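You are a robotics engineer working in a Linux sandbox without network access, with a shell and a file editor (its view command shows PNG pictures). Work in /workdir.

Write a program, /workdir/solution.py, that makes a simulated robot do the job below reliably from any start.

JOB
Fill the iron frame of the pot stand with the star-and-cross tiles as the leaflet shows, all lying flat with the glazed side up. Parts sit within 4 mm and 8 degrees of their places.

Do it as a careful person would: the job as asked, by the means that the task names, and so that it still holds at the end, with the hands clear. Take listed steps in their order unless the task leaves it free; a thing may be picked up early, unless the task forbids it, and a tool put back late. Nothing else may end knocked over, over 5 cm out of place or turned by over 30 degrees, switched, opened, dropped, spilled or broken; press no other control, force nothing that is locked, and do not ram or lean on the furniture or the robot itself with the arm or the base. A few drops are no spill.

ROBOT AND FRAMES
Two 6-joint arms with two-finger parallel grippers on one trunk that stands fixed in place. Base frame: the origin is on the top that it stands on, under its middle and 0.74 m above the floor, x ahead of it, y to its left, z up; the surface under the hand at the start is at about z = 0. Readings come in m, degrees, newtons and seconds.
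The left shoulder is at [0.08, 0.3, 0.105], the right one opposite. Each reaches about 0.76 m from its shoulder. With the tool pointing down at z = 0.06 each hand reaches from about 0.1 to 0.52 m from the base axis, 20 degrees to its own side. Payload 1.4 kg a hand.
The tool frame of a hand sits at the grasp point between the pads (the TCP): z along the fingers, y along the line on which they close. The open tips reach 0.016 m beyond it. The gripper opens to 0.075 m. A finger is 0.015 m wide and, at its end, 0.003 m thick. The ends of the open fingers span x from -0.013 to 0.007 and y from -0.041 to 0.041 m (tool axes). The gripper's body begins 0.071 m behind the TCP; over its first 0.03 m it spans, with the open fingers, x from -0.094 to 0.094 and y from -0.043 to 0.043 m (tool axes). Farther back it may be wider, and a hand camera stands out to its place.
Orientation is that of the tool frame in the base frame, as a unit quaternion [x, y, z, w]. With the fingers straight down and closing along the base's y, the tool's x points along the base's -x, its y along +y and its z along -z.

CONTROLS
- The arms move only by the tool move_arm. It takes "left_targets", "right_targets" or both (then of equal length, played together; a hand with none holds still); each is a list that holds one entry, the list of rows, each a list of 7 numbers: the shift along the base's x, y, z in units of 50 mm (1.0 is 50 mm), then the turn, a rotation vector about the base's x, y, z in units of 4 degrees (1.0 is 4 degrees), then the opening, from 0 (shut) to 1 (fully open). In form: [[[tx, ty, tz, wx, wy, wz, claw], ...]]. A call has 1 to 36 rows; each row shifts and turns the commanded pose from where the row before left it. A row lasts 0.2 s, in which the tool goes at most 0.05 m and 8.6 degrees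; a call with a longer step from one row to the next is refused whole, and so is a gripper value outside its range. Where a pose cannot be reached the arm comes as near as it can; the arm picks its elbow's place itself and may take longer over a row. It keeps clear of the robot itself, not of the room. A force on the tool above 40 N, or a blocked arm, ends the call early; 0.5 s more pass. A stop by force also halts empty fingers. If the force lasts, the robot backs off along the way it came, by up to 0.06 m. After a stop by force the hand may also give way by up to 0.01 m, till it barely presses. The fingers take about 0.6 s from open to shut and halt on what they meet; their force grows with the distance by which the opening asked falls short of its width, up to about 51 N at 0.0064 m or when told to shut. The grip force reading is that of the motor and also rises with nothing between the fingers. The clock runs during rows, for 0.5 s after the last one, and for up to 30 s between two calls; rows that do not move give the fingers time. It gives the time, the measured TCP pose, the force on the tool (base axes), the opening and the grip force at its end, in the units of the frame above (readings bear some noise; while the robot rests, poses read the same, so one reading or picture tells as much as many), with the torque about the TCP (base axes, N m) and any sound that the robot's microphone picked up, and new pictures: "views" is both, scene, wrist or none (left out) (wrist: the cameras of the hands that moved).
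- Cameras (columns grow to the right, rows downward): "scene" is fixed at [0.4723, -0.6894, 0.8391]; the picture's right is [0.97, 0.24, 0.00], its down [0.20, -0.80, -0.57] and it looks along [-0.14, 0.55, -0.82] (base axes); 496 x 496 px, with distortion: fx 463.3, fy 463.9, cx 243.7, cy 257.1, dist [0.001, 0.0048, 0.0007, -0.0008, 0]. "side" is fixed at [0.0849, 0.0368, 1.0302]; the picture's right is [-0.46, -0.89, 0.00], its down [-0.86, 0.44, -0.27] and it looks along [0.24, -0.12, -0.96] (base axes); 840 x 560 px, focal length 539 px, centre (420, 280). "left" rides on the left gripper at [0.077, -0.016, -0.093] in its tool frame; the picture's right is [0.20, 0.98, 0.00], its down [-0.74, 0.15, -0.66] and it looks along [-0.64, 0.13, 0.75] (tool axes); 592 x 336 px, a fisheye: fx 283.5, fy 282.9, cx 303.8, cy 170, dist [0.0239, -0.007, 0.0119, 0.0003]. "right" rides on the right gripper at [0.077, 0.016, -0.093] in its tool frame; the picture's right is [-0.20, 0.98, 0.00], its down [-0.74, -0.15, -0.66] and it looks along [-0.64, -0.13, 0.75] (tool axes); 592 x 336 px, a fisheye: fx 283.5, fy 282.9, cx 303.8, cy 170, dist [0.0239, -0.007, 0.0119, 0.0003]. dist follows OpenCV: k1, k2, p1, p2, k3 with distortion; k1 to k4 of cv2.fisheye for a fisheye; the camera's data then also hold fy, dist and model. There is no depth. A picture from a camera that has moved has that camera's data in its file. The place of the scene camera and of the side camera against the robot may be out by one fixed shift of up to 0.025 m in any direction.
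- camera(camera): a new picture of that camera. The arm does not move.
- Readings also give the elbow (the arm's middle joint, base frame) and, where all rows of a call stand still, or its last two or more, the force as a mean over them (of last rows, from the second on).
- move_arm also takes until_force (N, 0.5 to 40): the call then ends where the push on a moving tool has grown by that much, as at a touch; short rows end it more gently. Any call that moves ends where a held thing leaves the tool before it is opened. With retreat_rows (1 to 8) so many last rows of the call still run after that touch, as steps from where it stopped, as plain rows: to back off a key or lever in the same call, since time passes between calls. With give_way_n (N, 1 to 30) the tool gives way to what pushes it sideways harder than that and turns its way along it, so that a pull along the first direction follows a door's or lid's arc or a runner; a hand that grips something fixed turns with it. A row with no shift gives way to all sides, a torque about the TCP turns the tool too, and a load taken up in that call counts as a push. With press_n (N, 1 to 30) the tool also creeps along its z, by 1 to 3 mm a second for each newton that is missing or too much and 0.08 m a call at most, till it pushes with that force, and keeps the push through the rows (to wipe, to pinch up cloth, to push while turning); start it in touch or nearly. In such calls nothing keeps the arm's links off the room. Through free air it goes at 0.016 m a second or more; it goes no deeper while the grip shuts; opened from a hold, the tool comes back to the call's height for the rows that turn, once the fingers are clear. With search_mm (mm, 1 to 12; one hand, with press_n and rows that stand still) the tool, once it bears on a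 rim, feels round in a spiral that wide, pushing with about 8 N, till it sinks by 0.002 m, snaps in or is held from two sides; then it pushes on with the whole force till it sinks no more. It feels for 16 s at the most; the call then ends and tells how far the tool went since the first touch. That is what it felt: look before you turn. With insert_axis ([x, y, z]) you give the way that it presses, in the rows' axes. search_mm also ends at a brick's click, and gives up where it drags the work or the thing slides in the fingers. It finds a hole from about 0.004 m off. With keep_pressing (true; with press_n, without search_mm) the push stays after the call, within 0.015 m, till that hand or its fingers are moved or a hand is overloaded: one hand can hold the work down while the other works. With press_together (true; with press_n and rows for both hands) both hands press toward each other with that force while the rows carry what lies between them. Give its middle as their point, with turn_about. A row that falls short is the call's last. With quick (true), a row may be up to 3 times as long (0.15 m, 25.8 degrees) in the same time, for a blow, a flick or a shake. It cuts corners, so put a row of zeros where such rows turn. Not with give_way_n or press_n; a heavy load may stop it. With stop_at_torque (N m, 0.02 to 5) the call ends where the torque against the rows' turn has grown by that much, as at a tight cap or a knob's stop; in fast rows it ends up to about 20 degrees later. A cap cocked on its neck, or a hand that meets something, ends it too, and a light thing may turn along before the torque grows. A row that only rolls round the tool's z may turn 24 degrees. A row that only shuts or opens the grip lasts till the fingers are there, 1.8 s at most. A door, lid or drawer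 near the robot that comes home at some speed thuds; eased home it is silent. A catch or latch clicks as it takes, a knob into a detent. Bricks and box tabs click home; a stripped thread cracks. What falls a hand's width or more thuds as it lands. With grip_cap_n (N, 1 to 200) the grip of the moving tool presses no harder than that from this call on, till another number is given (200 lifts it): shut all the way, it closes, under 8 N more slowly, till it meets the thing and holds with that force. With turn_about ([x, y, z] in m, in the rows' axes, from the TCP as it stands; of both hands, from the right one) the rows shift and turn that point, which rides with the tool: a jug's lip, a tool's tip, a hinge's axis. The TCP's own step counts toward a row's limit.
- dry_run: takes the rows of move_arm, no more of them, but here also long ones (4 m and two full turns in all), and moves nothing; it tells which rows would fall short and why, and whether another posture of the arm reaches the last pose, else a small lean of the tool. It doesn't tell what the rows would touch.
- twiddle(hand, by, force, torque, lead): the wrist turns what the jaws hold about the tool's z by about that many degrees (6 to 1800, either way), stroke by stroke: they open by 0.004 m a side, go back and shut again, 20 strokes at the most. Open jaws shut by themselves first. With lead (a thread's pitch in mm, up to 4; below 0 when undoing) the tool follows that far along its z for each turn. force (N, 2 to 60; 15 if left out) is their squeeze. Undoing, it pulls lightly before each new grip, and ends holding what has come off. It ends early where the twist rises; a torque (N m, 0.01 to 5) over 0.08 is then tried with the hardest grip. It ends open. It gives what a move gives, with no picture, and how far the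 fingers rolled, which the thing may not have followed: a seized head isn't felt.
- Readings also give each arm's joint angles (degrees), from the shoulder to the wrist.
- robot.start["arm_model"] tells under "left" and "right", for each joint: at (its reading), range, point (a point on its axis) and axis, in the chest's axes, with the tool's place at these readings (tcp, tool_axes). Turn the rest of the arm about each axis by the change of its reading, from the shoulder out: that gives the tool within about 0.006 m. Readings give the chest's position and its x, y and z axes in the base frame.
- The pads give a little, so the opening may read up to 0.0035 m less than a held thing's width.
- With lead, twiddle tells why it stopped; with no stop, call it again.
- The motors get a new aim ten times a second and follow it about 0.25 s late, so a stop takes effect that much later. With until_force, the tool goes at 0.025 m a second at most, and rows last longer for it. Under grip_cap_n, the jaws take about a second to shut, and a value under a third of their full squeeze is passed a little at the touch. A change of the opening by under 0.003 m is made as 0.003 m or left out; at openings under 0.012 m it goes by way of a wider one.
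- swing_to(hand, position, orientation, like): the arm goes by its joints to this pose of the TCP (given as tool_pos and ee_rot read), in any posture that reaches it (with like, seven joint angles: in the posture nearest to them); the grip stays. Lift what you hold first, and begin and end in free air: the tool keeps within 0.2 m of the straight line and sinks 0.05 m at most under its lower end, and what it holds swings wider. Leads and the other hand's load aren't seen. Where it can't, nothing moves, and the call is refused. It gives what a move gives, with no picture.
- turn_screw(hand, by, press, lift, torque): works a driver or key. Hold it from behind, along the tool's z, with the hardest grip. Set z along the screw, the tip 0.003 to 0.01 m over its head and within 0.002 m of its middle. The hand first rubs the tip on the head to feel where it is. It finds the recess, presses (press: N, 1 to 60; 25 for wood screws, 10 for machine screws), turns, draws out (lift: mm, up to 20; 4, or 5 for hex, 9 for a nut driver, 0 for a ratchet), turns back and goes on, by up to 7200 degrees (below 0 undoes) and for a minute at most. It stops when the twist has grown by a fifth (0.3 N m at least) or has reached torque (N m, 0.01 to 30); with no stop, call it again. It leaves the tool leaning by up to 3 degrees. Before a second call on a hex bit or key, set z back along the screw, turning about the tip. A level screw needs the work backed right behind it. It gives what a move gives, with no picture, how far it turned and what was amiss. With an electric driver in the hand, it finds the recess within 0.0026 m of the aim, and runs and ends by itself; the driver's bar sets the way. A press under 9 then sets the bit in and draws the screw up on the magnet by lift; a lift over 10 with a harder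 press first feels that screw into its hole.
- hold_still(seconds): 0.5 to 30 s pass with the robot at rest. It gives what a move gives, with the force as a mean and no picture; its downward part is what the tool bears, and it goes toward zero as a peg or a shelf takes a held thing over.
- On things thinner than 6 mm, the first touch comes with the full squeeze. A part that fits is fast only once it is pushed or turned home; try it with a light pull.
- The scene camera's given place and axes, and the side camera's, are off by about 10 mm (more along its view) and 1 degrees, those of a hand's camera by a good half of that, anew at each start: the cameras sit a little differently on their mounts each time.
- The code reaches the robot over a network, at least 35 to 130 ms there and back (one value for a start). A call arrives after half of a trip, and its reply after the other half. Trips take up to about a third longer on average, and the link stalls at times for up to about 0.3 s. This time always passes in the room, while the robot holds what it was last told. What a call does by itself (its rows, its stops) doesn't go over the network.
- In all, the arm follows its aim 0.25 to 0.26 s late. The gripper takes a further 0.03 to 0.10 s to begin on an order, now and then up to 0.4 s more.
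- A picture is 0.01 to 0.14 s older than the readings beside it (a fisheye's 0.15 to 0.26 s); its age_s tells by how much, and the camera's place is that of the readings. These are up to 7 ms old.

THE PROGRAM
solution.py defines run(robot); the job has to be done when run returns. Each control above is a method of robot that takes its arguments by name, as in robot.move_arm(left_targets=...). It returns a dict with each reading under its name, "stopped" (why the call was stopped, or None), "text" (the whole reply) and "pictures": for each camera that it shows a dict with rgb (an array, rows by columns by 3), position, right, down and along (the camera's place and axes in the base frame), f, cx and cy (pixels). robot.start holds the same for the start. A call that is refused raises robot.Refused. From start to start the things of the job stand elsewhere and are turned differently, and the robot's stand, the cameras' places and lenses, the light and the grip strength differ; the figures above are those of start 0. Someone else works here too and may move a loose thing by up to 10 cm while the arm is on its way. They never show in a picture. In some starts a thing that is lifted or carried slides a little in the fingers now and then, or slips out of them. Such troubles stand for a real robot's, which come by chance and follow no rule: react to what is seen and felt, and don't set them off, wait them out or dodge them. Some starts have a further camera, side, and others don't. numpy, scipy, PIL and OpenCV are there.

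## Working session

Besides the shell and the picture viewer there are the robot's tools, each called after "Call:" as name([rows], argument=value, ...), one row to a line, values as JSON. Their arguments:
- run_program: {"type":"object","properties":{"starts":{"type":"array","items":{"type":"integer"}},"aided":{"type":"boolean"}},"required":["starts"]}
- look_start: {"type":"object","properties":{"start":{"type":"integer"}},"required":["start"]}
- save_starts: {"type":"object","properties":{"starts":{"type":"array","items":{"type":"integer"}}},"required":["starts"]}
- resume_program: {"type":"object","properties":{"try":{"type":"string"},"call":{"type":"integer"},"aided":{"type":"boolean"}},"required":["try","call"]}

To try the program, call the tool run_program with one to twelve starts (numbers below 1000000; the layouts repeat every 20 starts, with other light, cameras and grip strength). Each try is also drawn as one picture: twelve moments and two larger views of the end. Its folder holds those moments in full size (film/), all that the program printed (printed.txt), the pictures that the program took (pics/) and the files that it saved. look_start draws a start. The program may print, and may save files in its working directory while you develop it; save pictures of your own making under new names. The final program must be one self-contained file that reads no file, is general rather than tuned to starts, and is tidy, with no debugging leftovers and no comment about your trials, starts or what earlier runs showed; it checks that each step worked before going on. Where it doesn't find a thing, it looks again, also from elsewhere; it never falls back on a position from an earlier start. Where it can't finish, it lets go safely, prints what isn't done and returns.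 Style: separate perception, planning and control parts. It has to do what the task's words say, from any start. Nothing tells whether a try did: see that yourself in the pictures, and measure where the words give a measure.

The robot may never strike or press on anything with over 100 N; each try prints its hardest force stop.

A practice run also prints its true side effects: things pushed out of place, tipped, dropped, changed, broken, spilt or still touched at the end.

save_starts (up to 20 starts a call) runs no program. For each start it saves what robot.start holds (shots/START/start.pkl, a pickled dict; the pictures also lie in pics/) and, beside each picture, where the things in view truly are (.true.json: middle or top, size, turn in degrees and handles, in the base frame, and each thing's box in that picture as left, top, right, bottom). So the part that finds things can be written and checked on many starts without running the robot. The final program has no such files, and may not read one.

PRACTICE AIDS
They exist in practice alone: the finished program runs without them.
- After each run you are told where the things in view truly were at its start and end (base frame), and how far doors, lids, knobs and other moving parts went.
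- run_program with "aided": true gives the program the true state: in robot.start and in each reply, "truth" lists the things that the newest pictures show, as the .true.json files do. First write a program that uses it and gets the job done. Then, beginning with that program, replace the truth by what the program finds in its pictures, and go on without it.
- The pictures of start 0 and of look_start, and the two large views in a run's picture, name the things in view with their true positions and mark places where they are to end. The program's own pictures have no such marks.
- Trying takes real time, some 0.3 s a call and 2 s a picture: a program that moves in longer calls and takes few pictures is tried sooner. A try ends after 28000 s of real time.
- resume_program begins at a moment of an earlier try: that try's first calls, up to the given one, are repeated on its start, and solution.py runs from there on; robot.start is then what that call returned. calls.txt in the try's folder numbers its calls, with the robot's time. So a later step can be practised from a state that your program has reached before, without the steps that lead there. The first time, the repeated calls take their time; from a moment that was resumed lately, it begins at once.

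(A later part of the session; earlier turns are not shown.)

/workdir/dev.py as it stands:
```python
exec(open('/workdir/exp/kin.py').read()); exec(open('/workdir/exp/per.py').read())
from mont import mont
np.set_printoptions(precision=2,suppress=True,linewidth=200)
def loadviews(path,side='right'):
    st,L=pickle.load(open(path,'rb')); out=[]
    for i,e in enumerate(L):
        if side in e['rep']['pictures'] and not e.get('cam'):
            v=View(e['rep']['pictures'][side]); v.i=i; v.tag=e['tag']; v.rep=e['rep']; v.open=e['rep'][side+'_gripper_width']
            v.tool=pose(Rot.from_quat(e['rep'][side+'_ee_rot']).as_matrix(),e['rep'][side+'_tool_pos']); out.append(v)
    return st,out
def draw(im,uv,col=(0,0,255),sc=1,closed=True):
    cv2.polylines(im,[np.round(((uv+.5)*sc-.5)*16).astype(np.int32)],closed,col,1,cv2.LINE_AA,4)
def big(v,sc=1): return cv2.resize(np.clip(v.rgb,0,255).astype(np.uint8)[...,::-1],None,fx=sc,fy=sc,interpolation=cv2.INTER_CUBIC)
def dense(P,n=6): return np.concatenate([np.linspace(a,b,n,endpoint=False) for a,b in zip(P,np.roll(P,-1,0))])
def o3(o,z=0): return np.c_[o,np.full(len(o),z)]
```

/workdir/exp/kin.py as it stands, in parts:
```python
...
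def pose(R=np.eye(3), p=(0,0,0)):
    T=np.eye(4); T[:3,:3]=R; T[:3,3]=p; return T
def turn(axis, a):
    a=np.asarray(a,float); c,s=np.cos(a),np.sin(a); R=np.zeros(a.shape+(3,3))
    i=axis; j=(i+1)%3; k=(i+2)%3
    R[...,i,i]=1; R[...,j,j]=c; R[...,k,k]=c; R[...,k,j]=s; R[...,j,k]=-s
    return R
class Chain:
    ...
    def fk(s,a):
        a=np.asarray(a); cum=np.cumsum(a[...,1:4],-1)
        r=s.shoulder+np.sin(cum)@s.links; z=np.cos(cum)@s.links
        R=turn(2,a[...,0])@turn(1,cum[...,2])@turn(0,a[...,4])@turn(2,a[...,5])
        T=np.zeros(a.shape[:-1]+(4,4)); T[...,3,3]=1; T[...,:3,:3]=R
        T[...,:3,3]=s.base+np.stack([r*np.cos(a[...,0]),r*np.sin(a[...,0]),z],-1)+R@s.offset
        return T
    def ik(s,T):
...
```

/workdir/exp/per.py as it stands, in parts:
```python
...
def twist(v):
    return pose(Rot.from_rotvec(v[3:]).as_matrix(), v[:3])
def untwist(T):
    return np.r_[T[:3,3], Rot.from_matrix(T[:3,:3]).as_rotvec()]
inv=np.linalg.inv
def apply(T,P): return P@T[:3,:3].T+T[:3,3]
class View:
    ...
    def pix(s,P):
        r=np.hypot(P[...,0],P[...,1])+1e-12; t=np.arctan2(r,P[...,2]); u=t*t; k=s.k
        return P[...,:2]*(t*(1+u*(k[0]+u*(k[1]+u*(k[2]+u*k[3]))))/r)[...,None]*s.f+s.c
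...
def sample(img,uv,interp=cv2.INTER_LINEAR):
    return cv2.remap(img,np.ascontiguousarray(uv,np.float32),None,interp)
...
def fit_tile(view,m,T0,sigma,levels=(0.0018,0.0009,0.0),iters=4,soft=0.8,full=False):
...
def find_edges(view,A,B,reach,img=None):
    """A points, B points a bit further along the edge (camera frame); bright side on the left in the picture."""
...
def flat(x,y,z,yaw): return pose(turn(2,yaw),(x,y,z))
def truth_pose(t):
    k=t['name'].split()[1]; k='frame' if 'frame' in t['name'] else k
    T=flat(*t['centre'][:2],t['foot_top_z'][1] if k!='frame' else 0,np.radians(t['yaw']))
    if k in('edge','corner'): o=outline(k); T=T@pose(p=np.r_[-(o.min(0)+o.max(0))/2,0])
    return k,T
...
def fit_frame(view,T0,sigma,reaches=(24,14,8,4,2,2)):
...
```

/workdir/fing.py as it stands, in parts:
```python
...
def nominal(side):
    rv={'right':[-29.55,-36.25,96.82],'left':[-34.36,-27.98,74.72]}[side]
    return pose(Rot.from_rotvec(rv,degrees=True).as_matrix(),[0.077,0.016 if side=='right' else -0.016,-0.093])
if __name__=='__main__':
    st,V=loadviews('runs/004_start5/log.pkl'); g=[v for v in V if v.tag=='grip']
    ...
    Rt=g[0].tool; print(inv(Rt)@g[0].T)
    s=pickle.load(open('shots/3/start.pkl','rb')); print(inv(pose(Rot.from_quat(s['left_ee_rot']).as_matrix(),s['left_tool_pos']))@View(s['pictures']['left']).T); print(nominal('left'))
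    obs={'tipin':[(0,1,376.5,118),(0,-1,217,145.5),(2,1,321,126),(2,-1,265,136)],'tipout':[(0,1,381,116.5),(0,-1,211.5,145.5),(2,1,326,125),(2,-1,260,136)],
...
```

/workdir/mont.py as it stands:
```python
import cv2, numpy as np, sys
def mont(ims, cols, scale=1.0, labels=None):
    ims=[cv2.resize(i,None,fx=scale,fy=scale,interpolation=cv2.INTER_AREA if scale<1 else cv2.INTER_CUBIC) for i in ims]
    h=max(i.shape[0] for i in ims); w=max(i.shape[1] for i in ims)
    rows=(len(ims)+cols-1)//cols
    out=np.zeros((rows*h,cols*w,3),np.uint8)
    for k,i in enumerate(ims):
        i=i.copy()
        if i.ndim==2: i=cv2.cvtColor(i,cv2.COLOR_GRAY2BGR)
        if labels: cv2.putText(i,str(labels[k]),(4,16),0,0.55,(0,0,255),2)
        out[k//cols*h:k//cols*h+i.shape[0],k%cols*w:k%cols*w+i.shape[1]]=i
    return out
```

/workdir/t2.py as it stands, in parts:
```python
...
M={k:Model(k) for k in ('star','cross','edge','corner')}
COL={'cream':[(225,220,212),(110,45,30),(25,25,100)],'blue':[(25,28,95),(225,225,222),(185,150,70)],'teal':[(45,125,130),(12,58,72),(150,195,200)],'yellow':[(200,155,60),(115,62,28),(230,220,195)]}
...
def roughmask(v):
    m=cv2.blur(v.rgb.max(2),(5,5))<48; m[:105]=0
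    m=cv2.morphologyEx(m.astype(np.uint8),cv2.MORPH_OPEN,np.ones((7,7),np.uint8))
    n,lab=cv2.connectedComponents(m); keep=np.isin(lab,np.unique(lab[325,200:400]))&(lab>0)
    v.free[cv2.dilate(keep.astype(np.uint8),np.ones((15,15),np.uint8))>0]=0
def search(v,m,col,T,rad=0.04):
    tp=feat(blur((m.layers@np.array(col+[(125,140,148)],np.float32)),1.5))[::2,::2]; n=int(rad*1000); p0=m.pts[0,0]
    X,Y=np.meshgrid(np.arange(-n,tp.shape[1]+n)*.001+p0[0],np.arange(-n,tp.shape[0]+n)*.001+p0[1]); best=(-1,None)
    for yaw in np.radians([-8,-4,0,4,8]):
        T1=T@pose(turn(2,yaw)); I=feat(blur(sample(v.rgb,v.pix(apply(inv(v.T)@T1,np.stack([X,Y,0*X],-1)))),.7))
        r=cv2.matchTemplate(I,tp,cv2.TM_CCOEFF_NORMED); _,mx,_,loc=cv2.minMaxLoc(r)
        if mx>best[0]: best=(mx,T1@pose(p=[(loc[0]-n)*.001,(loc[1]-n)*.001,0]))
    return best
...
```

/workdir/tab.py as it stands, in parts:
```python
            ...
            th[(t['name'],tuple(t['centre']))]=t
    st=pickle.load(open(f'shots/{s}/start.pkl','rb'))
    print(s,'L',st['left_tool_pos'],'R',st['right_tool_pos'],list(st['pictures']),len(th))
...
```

View /workdir/v/a.png

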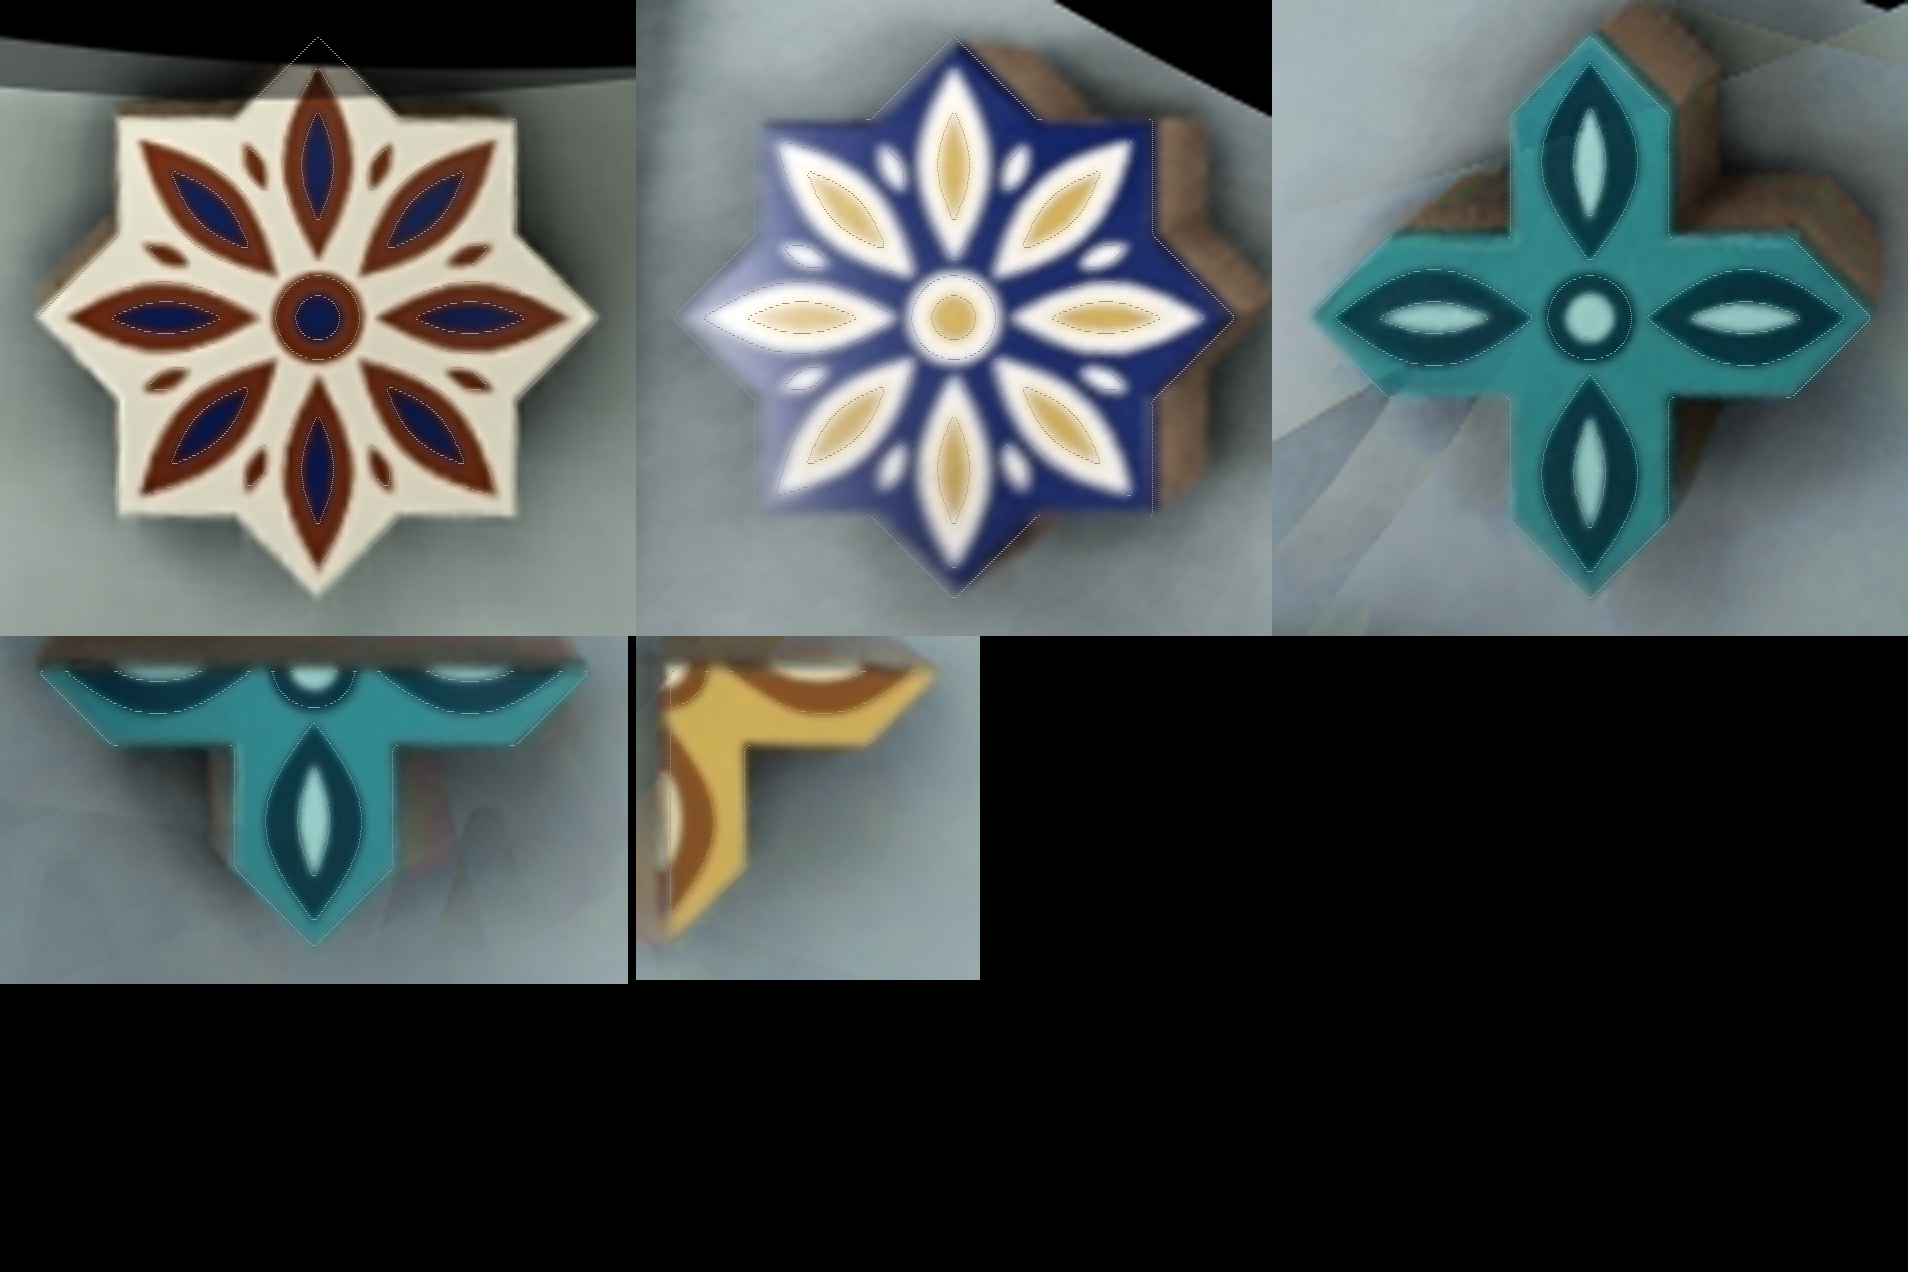

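```bash
cd /workdir; cat > fing2.py <<'E'
from dev import *
from fing import nominal
# vertices (x, y outward from inner face, z) mm
V0=dict(tin=[5,0,16],tout=[5,2.2,15.5],tfar=[-3,0,16],kinkA=[5,7,-6],shA=[5,27,-42],farA=[-14,0,-45],kinkB=[5,7,-6],shB=[5,27,-42],farB=[-14,0,-45],baseB=[8,26,-56],tfarA=[-3,0,16])
# chains in picture order with bright on the left (right camera); finger A is +y
CH=[(1,'farA','tfarA',24),(1,'tfarA','tin',4),(1,'tin','tout',2),(1,'tout','kinkA',12),(1,'kinkA','shA',24),(-1,'baseB','shB',8),(-1,'shB','kinkB',24),(-1,'kinkB','tout',12),(-1,'tout','tin',2),(-1,'tin','tfar',6),(-1,'tfar','farB',24)]
keys=list(V0)
def points(V,opening,side):
    A=[];B=[];K=[]
    for c,(sg,a,b,n) in enumerate(CH):
        t=(np.arange(n)+.5)/n if n>2 else np.array([.45,.55]); t=0.08+0.84*t if n>2 else t
        for out,tt in ((A,t),(B,t+(0.01 if side=='right' else -0.01))):
            P=(np.array(V[a])[None]*(1-tt[:,None])+np.array(V[b])[None]*tt[:,None])/1000
            P[:,1]=(P[:,1]+opening/2)*sg*(1 if side=='right' else -1); out.append(P)
        K+=[c]*n
    return np.concatenate(A),np.concatenate(B),np.array(K)
def fitcam(views,V,side,X,reaches):
    X0=nominal(side); prior=np.diag(1/np.array([.004]*3+[.012]*3)**2)
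    for reach in reaches:
        obs=[]
        for v in views:
            A,B,K=points(V,v.open,side); hit,n,g,dark=find_edges(v,apply(inv(X),A),apply(inv(X),B),reach)
            ok=(g>12)&(dark<70)
            if v.open<0.06: ok&=~np.isin(K,[0,1])
            if v.open<0.01: ok&=~np.isin(K,[2,8,9,10])
            obs.append((v,ok,A[ok],hit[ok],n[ok]))
        for it in range(5):
            f=lambda d:np.concatenate([((h-v.pix(apply(inv(X@twist(d)),A)))*n).sum(1) for v,ok,A,h,n in obs])
            r=f(np.zeros(6)); J=np.stack([(r-f(e*1e-5))/1e-5 for e in np.eye(6)],1)
            sc=max(0.4,reach/(2+2*it)); w=1/(1+(r/sc)**2)**2/(4*sc**2)
            X=X@twist(np.linalg.solve((J.T*w)@J+prior,(J.T*w)@r-prior@untwist(inv(X0)@X)))
    return X,obs,r
def groups():
    G=[]
    for s in range(20):
        st=pickle.load(open(f'shots/{s}/start.pkl','rb'))
        for side in ('left','right'):
            v=View(st['pictures'][side]); v.open=st[side+'_gripper_width']; vs=[v]
            if side=='right' and s in(2,5,6,14,1):
                vs+=[u for u in loadviews(f'runs/00{3 if s==1 else 4}_start{s}/log.pkl')[1] if u.tag=='grip' or u.i>103 and s!=1]
            G.append([s,side,vs,nominal(side)])
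    return G
if __name__=='__main__':
    G=groups(); V={k:np.array(v,float) for k,v in V0.items()}
    for rnd,reaches in enumerate([(24,16,10),(16,10,6),(10,6,4),(6,4,2),(3,2),(2,2)]):
        O=[]
        for g in G:
            g[3],obs,r=fitcam(g[2],V,g[1],g[3],reaches); O.append(obs)
        x0=np.concatenate([V[k] for k in keys]); nv=len(x0)
        for it in range(4):
            def rg(x,g,obs,d):
                VV=dict(zip(keys,x.reshape(-1,3))); Xi=inv(g[3]@twist(d))
                return np.concatenate([((h-v.pix(apply(Xi,points(VV,v.open,g[1])[0][ok])))*n).sum(1) for v,ok,A,h,n in obs])
            n=nv+6*len(G); H=np.zeros((n,n)); b=np.zeros(n); allr=[]
            for i,(g,obs) in enumerate(zip(G,O)):
                r=rg(x0,g,obs,np.zeros(6)); J=np.stack([(r-rg(x0+e*1e-2,g,obs,np.zeros(6)))/1e-2 for e in np.eye(nv)]+[(r-rg(x0,g,obs,e*1e-5))/1e-5 for e in np.eye(6)],1)
                sc=max(.3,reaches[-1]/4); w=1/(1+(r/sc)**2)**2/(4*sc**2); ix=np.r_[np.arange(nv),nv+6*i+np.arange(6)]
                H[np.ix_(ix,ix)]+=(J.T*w)@J; b[ix]+=(J.T*w)@r; pr=1/np.array([.003]*3+[.008]*3)**2
                H[ix[nv:],ix[nv:]]+=pr; b[ix[nv:]]-=pr*untwist(inv(nominal(g[1]))@g[3]); allr.append(r)
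            xi=np.concatenate([V0[k] for k in keys]); pv=np.full(nv,1/8**2)
            for k in('farA','farB','baseB'): pv[3*keys.index(k)+2]=100
            for k in('tfar','tfarA'): pv[3*keys.index(k)+1]=1; pv[3*keys.index(k)+2]=.3
            H[np.arange(nv),np.arange(nv)]+=pv; b[:nv]-=pv*(x0-xi)
            d=np.linalg.solve(H,b); x0=x0+d[:nv]
            for i,g in enumerate(G): g[3]=g[3]@twist(d[nv+6*i:nv+6*i+6])
        V=dict(zip(keys,x0.reshape(-1,3))); print(rnd,np.median(np.abs(np.concatenate(allr))))
    sd=np.sqrt(np.diag(inv(H)))
    for i,k in enumerate(keys): print(k,V[k],sd[3*i:3*i+3])
    D=np.array([untwist(g[3]@inv(nominal(g[1])))*0+np.r_[(g[3][:3,3]-nominal(g[1])[:3,3])*1000,Rot.from_matrix(g[3][:3,:3]@nominal(g[1])[:3,:3].T).as_rotvec(degrees=True)] for g in G])
    print('left',D[0::2].mean(0),D[0::2].std(0),'\nright',D[1::2].mean(0),D[1::2].std(0)); print([(g[0],g[1][0],len(r),(np.abs(r)<.5).sum().item()) for g,r in zip(G,allr)])
    pickle.dump((V,{(g[0],g[1]):g[3] for g in G}),open('v/fingers.pkl','wb'))
    ims=[]
    for g,k in [(G[11],1),(G[11],3),(G[11],4),(G[0],0),(G[3],0),(G[38],0)]:
        v=g[2][k]; im=big(v,2)
        for u in v.pix(apply(inv(g[3]),points(V,v.open,g[1])[0])): cv2.circle(im,tuple(np.round((u+.5)*2-.5).astype(int)),1,(0,0,255),-1)
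        ims.append(im[200:660,200:1080])
    cv2.imwrite('v/a.png',mont(ims,2))
E
python3 fing2.py
```

```text
0 0.32821679438987217
1 0.21582697674856563
2 0.13462039649782975
3 0.09659756211359039
4 0.09450721217413437
5 0.09260522490042573
tin [ 5.8   0.03 16.31] [0.69 0.18 0.68]
tout [ 6.7   2.58 16.42] [0.55 0.17 0.76]
tfar [-6.27 -0.25 15.14] [0.62 0.22 0.63]
kinkA [  8.4    6.71 -13.24] [0.5  0.12 0.53]
shA [  8.44  19.32 -43.7 ] [0.5  3.05 7.33]
farA [-52.74   1.78 -45.  ] [1.74 0.27 0.1 ]
kinkB [  6.96   7.15 -11.06] [0.54 0.26 0.62]
shB [  6.83  22.62 -47.56] [0.54 0.3  0.53]
farB [-58.33   2.54 -44.99] [1.02 0.27 0.1 ]
baseB [  5.34  24.47 -56.  ] [0.66 0.52 0.1 ]
tfarA [-9.11 -0.16 13.82] [1.08 0.22 1.12]
left [ 1.18 -0.85 -0.11 -0.05  0.04  0.02] [4.   3.16 5.18 0.3  0.25 0.19] 
right [-0.63 -0.3   0.18 -0.02 -0.03 -0.08] [4.91 2.98 4.98 0.3  0.29 0.18]
[(0, 'l', 121, 117), (0, 'r', 126, 119), (1, 'l', 93, 90), (1, 'r', 659, 562), (2, 'l', 99, 96), (2, 'r', 1068, 940), (3, 'l', 101, 100), (3, 'r', 130, 126), (4, 'l', 132, 127), (4, 'r', 134, 127), (5, 'l', 112, 104), (5, 'r', 1066, 918), (6, 'l', 106, 89), (6, 'r', 1072, 941), (7, 'l', 37, 30), (7, 'r', 130, 128), (8, 'l', 108, 105), (8, 'r', 137, 130), (9, 'l', 108, 104), (9, 'r', 136, 136), (10, 'l', 132, 123), (10, 'r', 140, 137), (11, 'l', 110, 103), (11, 'r', 133, 129), (12, 'l', 125, 119), (12, 'r', 136, 129), (13, 'l', 125, 119), (13, 'r', 125, 118), (14, 'l', 104, 99), (14, 'r', 1044, 900), (15, 'l', 133, 130), (15, 'r', 117, 114), (16, 'l', 136, 131), (16, 'r', 140, 133), (17, 'l', 104, 93), (17, 'r', 134, 123), (18, 'l', 134, 133), (18, 'r', 134, 128), (19, 'l', 110, 102), (19, 'r', 71, 59)]
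```

View /workdir/v/a.png

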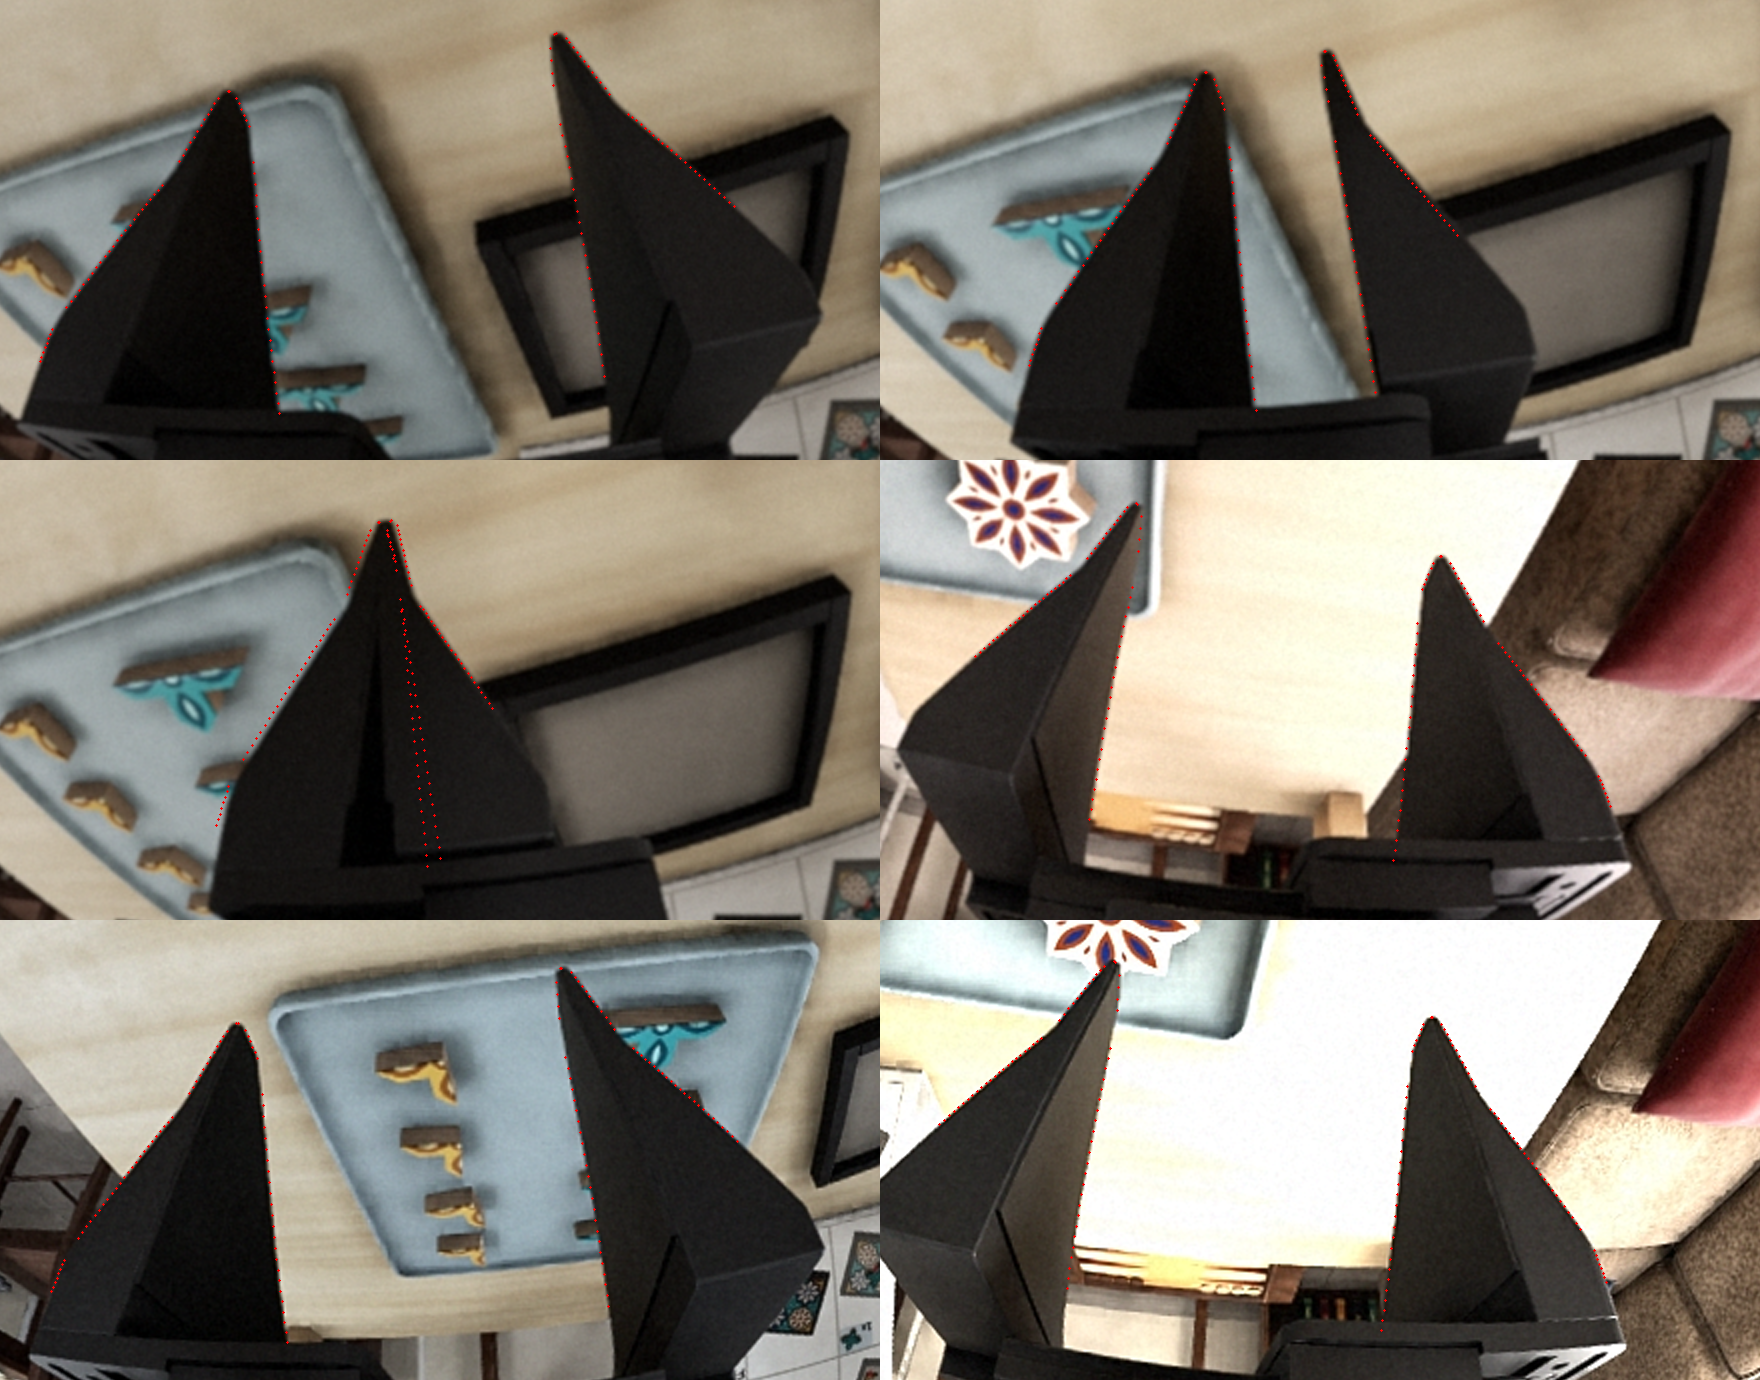

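```bash
cd /workdir; cat > t3.py <<'E'
from t2 import *
V_,XS=pickle.load(open('v/fingers.pkl','rb'))
def frame_search(v,T):
    n=45; xs=np.arange(-100-n,101+n,2)*.001; X,Y=np.meshgrid(xs,xs); best=(-1,None)
    t=np.arange(-100,101,2)*.001; d=np.maximum(np.abs(t)[None],np.abs(t)[:,None]); tp=np.where(d>.086,1,np.where(d>.071,0,.5)).astype(np.float32); 
    for yaw in np.radians([-6,-3,0,3,6]):
        T1=T@pose(turn(2,yaw)); uv=v.pix(apply(inv(v.T)@T1,np.stack([X,Y,0*X+.009],-1))); I=np.clip(sample(v.grey,uv),0,110); fr=sample(v.free,uv); I=(I-60)*fr
        r=cv2.matchTemplate(I,(tp-.55)*(d>.055),cv2.TM_CCORR); _,mx,_,loc=cv2.minMaxLoc(r)
        if mx>best[0]: best=(mx,T1@pose(p=[(loc[0]*2-n)*.001,(loc[1]*2-n)*.001,0]))
    return best[1]
if __name__=='__main__':
  D={}
  for s in (2,5,6,14):
    st,V=loadviews(f'runs/004_start{s}/log.pkl'); ch=Chain(st['arm_model']['right'],np.array(st['chest position'])); obs=[]
    for v in V:
        roughmask(v); v.T=v.tool@XS[s,'right']; a=ch.ik(v.tool)
        for t in v.rep['truth']:
            k,T=truth_pose(t); d=np.linalg.norm((inv(v.T)@T)[:3,3])
            if k=='frame' and d<.3:
                f=fit_frame(v,frame_search(v,T),[.01,.01,.01,.06,.06,.1],(10,8,4,2,2))
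                if f is None or f['n']<70: continue
            elif k in M and d<.25:
                mx,T1=search(v,M[k],COL[t['name'].split()[0]],T)
                if mx<0.6: continue
                f=fit_tile(v,M[k],T1,[.01,.01,.01,.06,.06,.1])
                if f is None or f['score']<.88 or f['seen']<.7: continue
            else: continue
            if np.linalg.norm(f['T'][:3,3]-T[:3,3])>.04: continue
            obs.append(dict(i=v.i,tag=v.tag,a=a,k=k,key=tuple(t['centre']),T=T,Z=inv(v.T)@f['T'],H=f['H'],f=f))
    D[s]=(ch,obs); print(s,len(obs),[(o['i'],o['f']['n'].item()) for o in obs if o['k']=='frame'])
  pickle.dump({s:(vars(c),o) for s,(c,o) in D.items()},open('v/obs.pkl','wb'))
E
cat > t4.py <<'E'
from dev import *
V_,XS=pickle.load(open('v/fingers.pkl','rb')); D=pickle.load(open('v/obs.pkl','rb'))
def load(a):
    c=np.cumsum(a[1:4]); l=np.sin(c)*[.264,.252,.15]; return np.array([l[0]*1.3+l[1]*.9+l[2]*.6,l[1]*.9+l[2]*.6,l[2]*.6])
for s,(cv,obs) in D.items():
    ch=Chain.__new__(Chain); ch.__dict__.update(cv); keys=sorted({o['key'] for o in obs}); X=XS[s,'right']; ids=sorted({o['i'] for o in obs})
    for mode in ('offs','sag','free'):
        def parts(x):
            out=[]
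            for o in obs:
                a=o['a']+x[:6]; a[1:4]+=x[6:9]*load(o['a']); j=keys.index(o['key']); p=x[15+3*j:18+3*j]
                if mode=='free': k=15+3*len(keys)+6*ids.index(o['i']); a=a+x[k:k+6]
                out.append(untwist(inv(o['Z'])@inv(ch.fk(a)@X@twist(x[9:15]))@o['T']@flat(p[0],p[1],0,p[2])))
            return out
        Ls=[np.linalg.cholesky(inv(inv(o['H']+np.eye(6))+np.diag(np.array([.0002]*3+[.002]*3)**2))).T for o in obs]
        n=15+3*len(keys); sg=np.r_[[.04]*6,[.05 if mode!='offs' else 1e-6]*3,[.0007]*3,[.004]*3,np.tile([.0003,.0003,.005],len(keys))]
        if mode=='free': sg=np.r_[sg,[.005]*6*len(ids)]
        o=least_squares(lambda x:np.r_[np.concatenate([L@r for L,r in zip(Ls,parts(x))]),x/sg],np.zeros(len(sg)),loss='soft_l1',f_scale=2,x_scale=sg,max_nfev=15)
        print(s,mode,'cost %.0f/%d'%(2*o.cost,6*len(obs)),'dq',np.degrees(o.x[:6]),'sag',np.degrees(o.x[6:9]),'X',o.x[9:12]*1000,np.degrees(o.x[12:15]))
        if mode=='free' and s in(2,14):
            for k,i in enumerate(ids): ob=[b for b in obs if b['i']==i]; print('   ',i,ob[0]['tag'],len(ob),np.degrees(ob[0]['a']).round(1),np.degrees(o.x[n+6*k:n+6*k+6]))
E
python3 t3.py; python3 t4.py
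```

```text
2 15 [(96, 80), (103, 80)]
5 18 [(96, 83), (99, 82), (103, 139)]
6 22 [(96, 93), (99, 96), (103, 83)]
14 19 [(96, 80), (103, 79), (104, 116), (105, 108)]
2 offs cost 1462/90 dq [-1.35 -0.99  2.22 -3.96 -1.62 -0.21] sag [0. 0. 0.] X [ 0.5   0.47 -9.13] [-0.67 -0.14 -0.36]
2 sag cost 1718/90 dq [-1.41 -4.67  2.58 -3.7  -1.26 -0.16] sag [6.23 0.81 3.27] X [ 0.23 -1.74 -3.86] [-0.2   0.02 -0.08]
2 free cost 615/90 dq [-0.31 -3.59  2.   -3.48 -0.64  1.03] sag [ 3.57  0.98 -0.07] X [ 0.33 -1.57 -1.46] [ 0.1   0.1  -0.02]
    96 view 1 [12.9 15.5 78.5 85.4 -0.3 12.2] [ 0.04 -0.04  0.12  0.26 -0.19  0.18]
    99 view 2 [-29.9  12.3  84.2  84.1   0.2 -10. ] [-0.72 -0.11 -0.09 -0.05  0.61 -0.32]
    100 view 1 [-35.9  26.5  72.8  89.7   2.2 -15.8] [-0.84 -0.   -0.06 -0.08  0.36  0.16]
    101 view 3 [-32.   24.5  72.9  73.8  -1.5 -12.5] [-1.1  -0.14  0.14  0.1   0.41 -0.33]
    102 view 4 [-31.7   8.4  90.   81.3  -0.6 -91.6] [-0.6  -0.28  0.07  0.19  0.1  -0.  ]
    103 view 1 [ 0.1  2.5 93.9 82.9 -0.2 -0.6] [-0.12 -0.02  0.1   0.25  0.04  0.02]
    104 view 1 [49.7 26.3 63.3 89.8 -0.3 19.4] [ 1.06  0.16 -0.14 -0.29 -0.51  0.01]
    105 view 1 [51.5 30.9 63.7 84.4 -0.3 20.9] [ 1.05  0.23 -0.12 -0.29 -0.4   0.06]
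    106 view 1 [45.9 30.9 64.4 70.9  1.2  5.5] [ 1.26  0.15  0.01 -0.14 -0.43  0.22]
5 offs cost 843/108 dq [-0.07  0.08  1.51 -2.09  0.5  -0.7 ] sag [0. 0. 0.] X [ 1.36  2.15 -6.81] [-1.25 -0.13 -1.53]
5 sag cost 754/108 dq [ 0.01 -2.68  1.81 -2.31  0.81 -0.92] sag [4.39 1.5  5.27] X [ 1.75  1.35 -3.2 ] [-0.68 -0.08 -0.99]
5 free cost 308/108 dq [ 0.78 -3.11  1.43 -1.58  1.56 -0.53] sag [5.27 0.08 0.41] X [ 1.4  -0.3  -0.27] [-0.41  0.01 -0.39]
6 offs cost 907/132 dq [ 0.18  1.01  0.19 -0.08  0.29  0.13] sag [-0.  0.  0.] X [ 0.99  2.87 -4.59] [-0.69 -0.13 -0.52]
6 sag cost 879/132 dq [ 0.1   1.15 -1.94  0.7   0.19  0.08] sag [-0.67  6.29  8.61] X [ 1.15  0.75 -1.8 ] [-0.64 -0.12 -0.61]
6 free cost 277/132 dq [ 0.3   0.17 -0.41  0.83  0.66  0.08] sag [0.8  0.17 0.54] X [0.42 0.4  0.4 ] [-0.46 -0.08 -0.19]
14 offs cost 1774/114 dq [ 0.97  1.61 -1.21  2.69 -0.73  1.76] sag [-0.  0.  0.] X [ 1.35  5.39 -1.84] [ 0.46 -0.06 -0.37]
14 sag cost 1382/114 dq [ 0.84  6.05 -2.91  3.88 -1.08  1.9 ] sag [-9.81 -0.35 16.56] X [ 1.21  1.36 -2.59] [-0.46 -0.18 -0.68]
14 free cost 667/114 dq [ 0.16  4.42 -2.61  4.07 -0.95  1.25] sag [-7.42  0.26  1.07] X [-0.27  2.23  1.66] [-0.34 -0.28 -0.07]
    93 grip 1 [-10.9  -8.6 110.4  87.3   0.1  -1.9] [ 0.34  0.01 -0.25 -0.34 -0.25 -0.17]
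    96 view 1 [19.4 -0.5 97.  83.9 -0.2 18.8] [-0.84  0.05 -0.21 -0.3   0.96 -0.08]
    99 view 5 [-29.6  11.2  83.8  84.2   0.7  -9.6] [ 0.62  0.    0.02 -0.09 -0.7   0.45]
    100 view 4 [-35.3  27.1  71.5  89.8   2.3 -15.3] [ 0.9   0.1  -0.1  -0.06 -0.96  0.44]
    101 view 1 [-31.6  25.9  71.7  73.6  -1.1 -12. ] [ 0.45  0.04  0.34  0.23 -0.36  0.35]
    102 view 3 [-31.7   9.5  88.8  81.3  -1.1 -91.4] [ 0.2   0.26 -0.03 -0.3  -0.2   0.31]
    103 view 2 [-0.3  3.9 92.7 82.9 -0.2 -0.9] [-0.4   0.32 -0.16 -0.5   0.26 -0.33]
    104 view 1 [49.3 27.1 62.1 90.   0.  18.8] [-0.64 -0.21  0.16  0.51  0.59 -0.56]
    105 view 1 [50.8 31.5 62.9 84.3  0.  20.3] [-0.63 -0.53  0.2   0.96  0.64 -0.4 ]
```

```bash
cd /workdir; cat >> exp/per.py <<'E'
SECT=[(16.5,-6.5,6.7,2.6),(-12,-31,8,7),(-52,-62,9,27),(-70,-62,12,28)]
def hide(view,P,grow=2):
    cv2.fillConvexPoly(view.free,cv2.convexHull(view.pix(P).round().astype(np.int32)),0)
def mask_fingers(v,X,opening,grow=3):
    for sg in (1,-1):
        S=[np.array([[x,sg*(y+opening*500),z] for x in (a,b) for y in (0,w)])/1000 for z,a,b,w in SECT]
        for a,b in zip(S,S[1:]): hide(v,apply(inv(X),np.r_[a,b]))
    v.free[285:]=0
    v.free=cv2.erode(v.free,np.ones((2*grow+1,)*2,np.uint8))
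E
sed -i 's/roughmask(v); v.T=v.tool@XS\[s,.right.\]/mask_fingers(v,XS[s,"right"],v.open); v.T=v.tool@XS[s,"right"]/' t3.py
cat > t5.py <<'E'
from t3 import *
ims=[]
for s,ks in ((2,(0,14,9)),(14,(0,13,15))):
    st,V=loadviews(f'runs/004_start{s}/log.pkl')
    for v in [V[k] for k in ks]:
        mask_fingers(v,XS[s,'right'],v.open); v.T=v.tool@XS[s,'right']
        T=[truth_pose(t)[1] for t in v.rep['truth'] if 'frame' in t['name']][0]
        f=fit_frame(v,frame_search(v,T),[.01,.01,.01,.06,.06,.1],(10,8,4,2,2))
        im=(255*(big(v,1.5)/255)**.6).astype(np.uint8); im[cv2.resize(v.free,None,fx=1.5,fy=1.5)<.5,0]+=60
        for h,r in zip(f['hit'],f['r']): cv2.circle(im,tuple(np.round((h+.5)*1.5-.5).astype(int)),1,(0,255,0) if abs(r)<.7 else (0,0,255),-1)
        ims.append(im); print(s,v.i,f['n'],[(k,np.median(f['r'][f['K']==k]).round(2).item()) for k in np.unique(f['K'])],np.sqrt(np.diag(inv(f['H']+np.eye(6))))*[1e3,1e3,1e3,57,57,57])
cv2.imwrite('v/a.png',mont(ims,2))
E
python3 t5.py
```

```text
2 2 97 [(np.int64(1), -0.01), (np.int64(2), -0.03)] [0.1  0.09 0.1  0.08 0.18 0.1 ]
2 97 86 [(np.int64(1), 0.01)] [0.31 0.21 0.25 0.34 0.24 0.17]
2 91 50 [(np.int64(0), -1.11), (np.int64(1), -0.01), (np.int64(2), -0.69)] [23.73 17.49 54.51 21.98 24.93 19.64]
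14 2 93 [(np.int64(1), 0.01)] [0.08 0.11 0.14 0.11 0.16 0.09]
14 96 153 [(np.int64(0), -0.22), (np.int64(1), 0.0), (np.int64(2), -0.13)] [0.07 0.07 0.21 0.09 0.22 0.06]
14 98 73 [(np.int64(1), -0.0)] [0.17 0.2  0.16 0.24 0.25 0.15]
```

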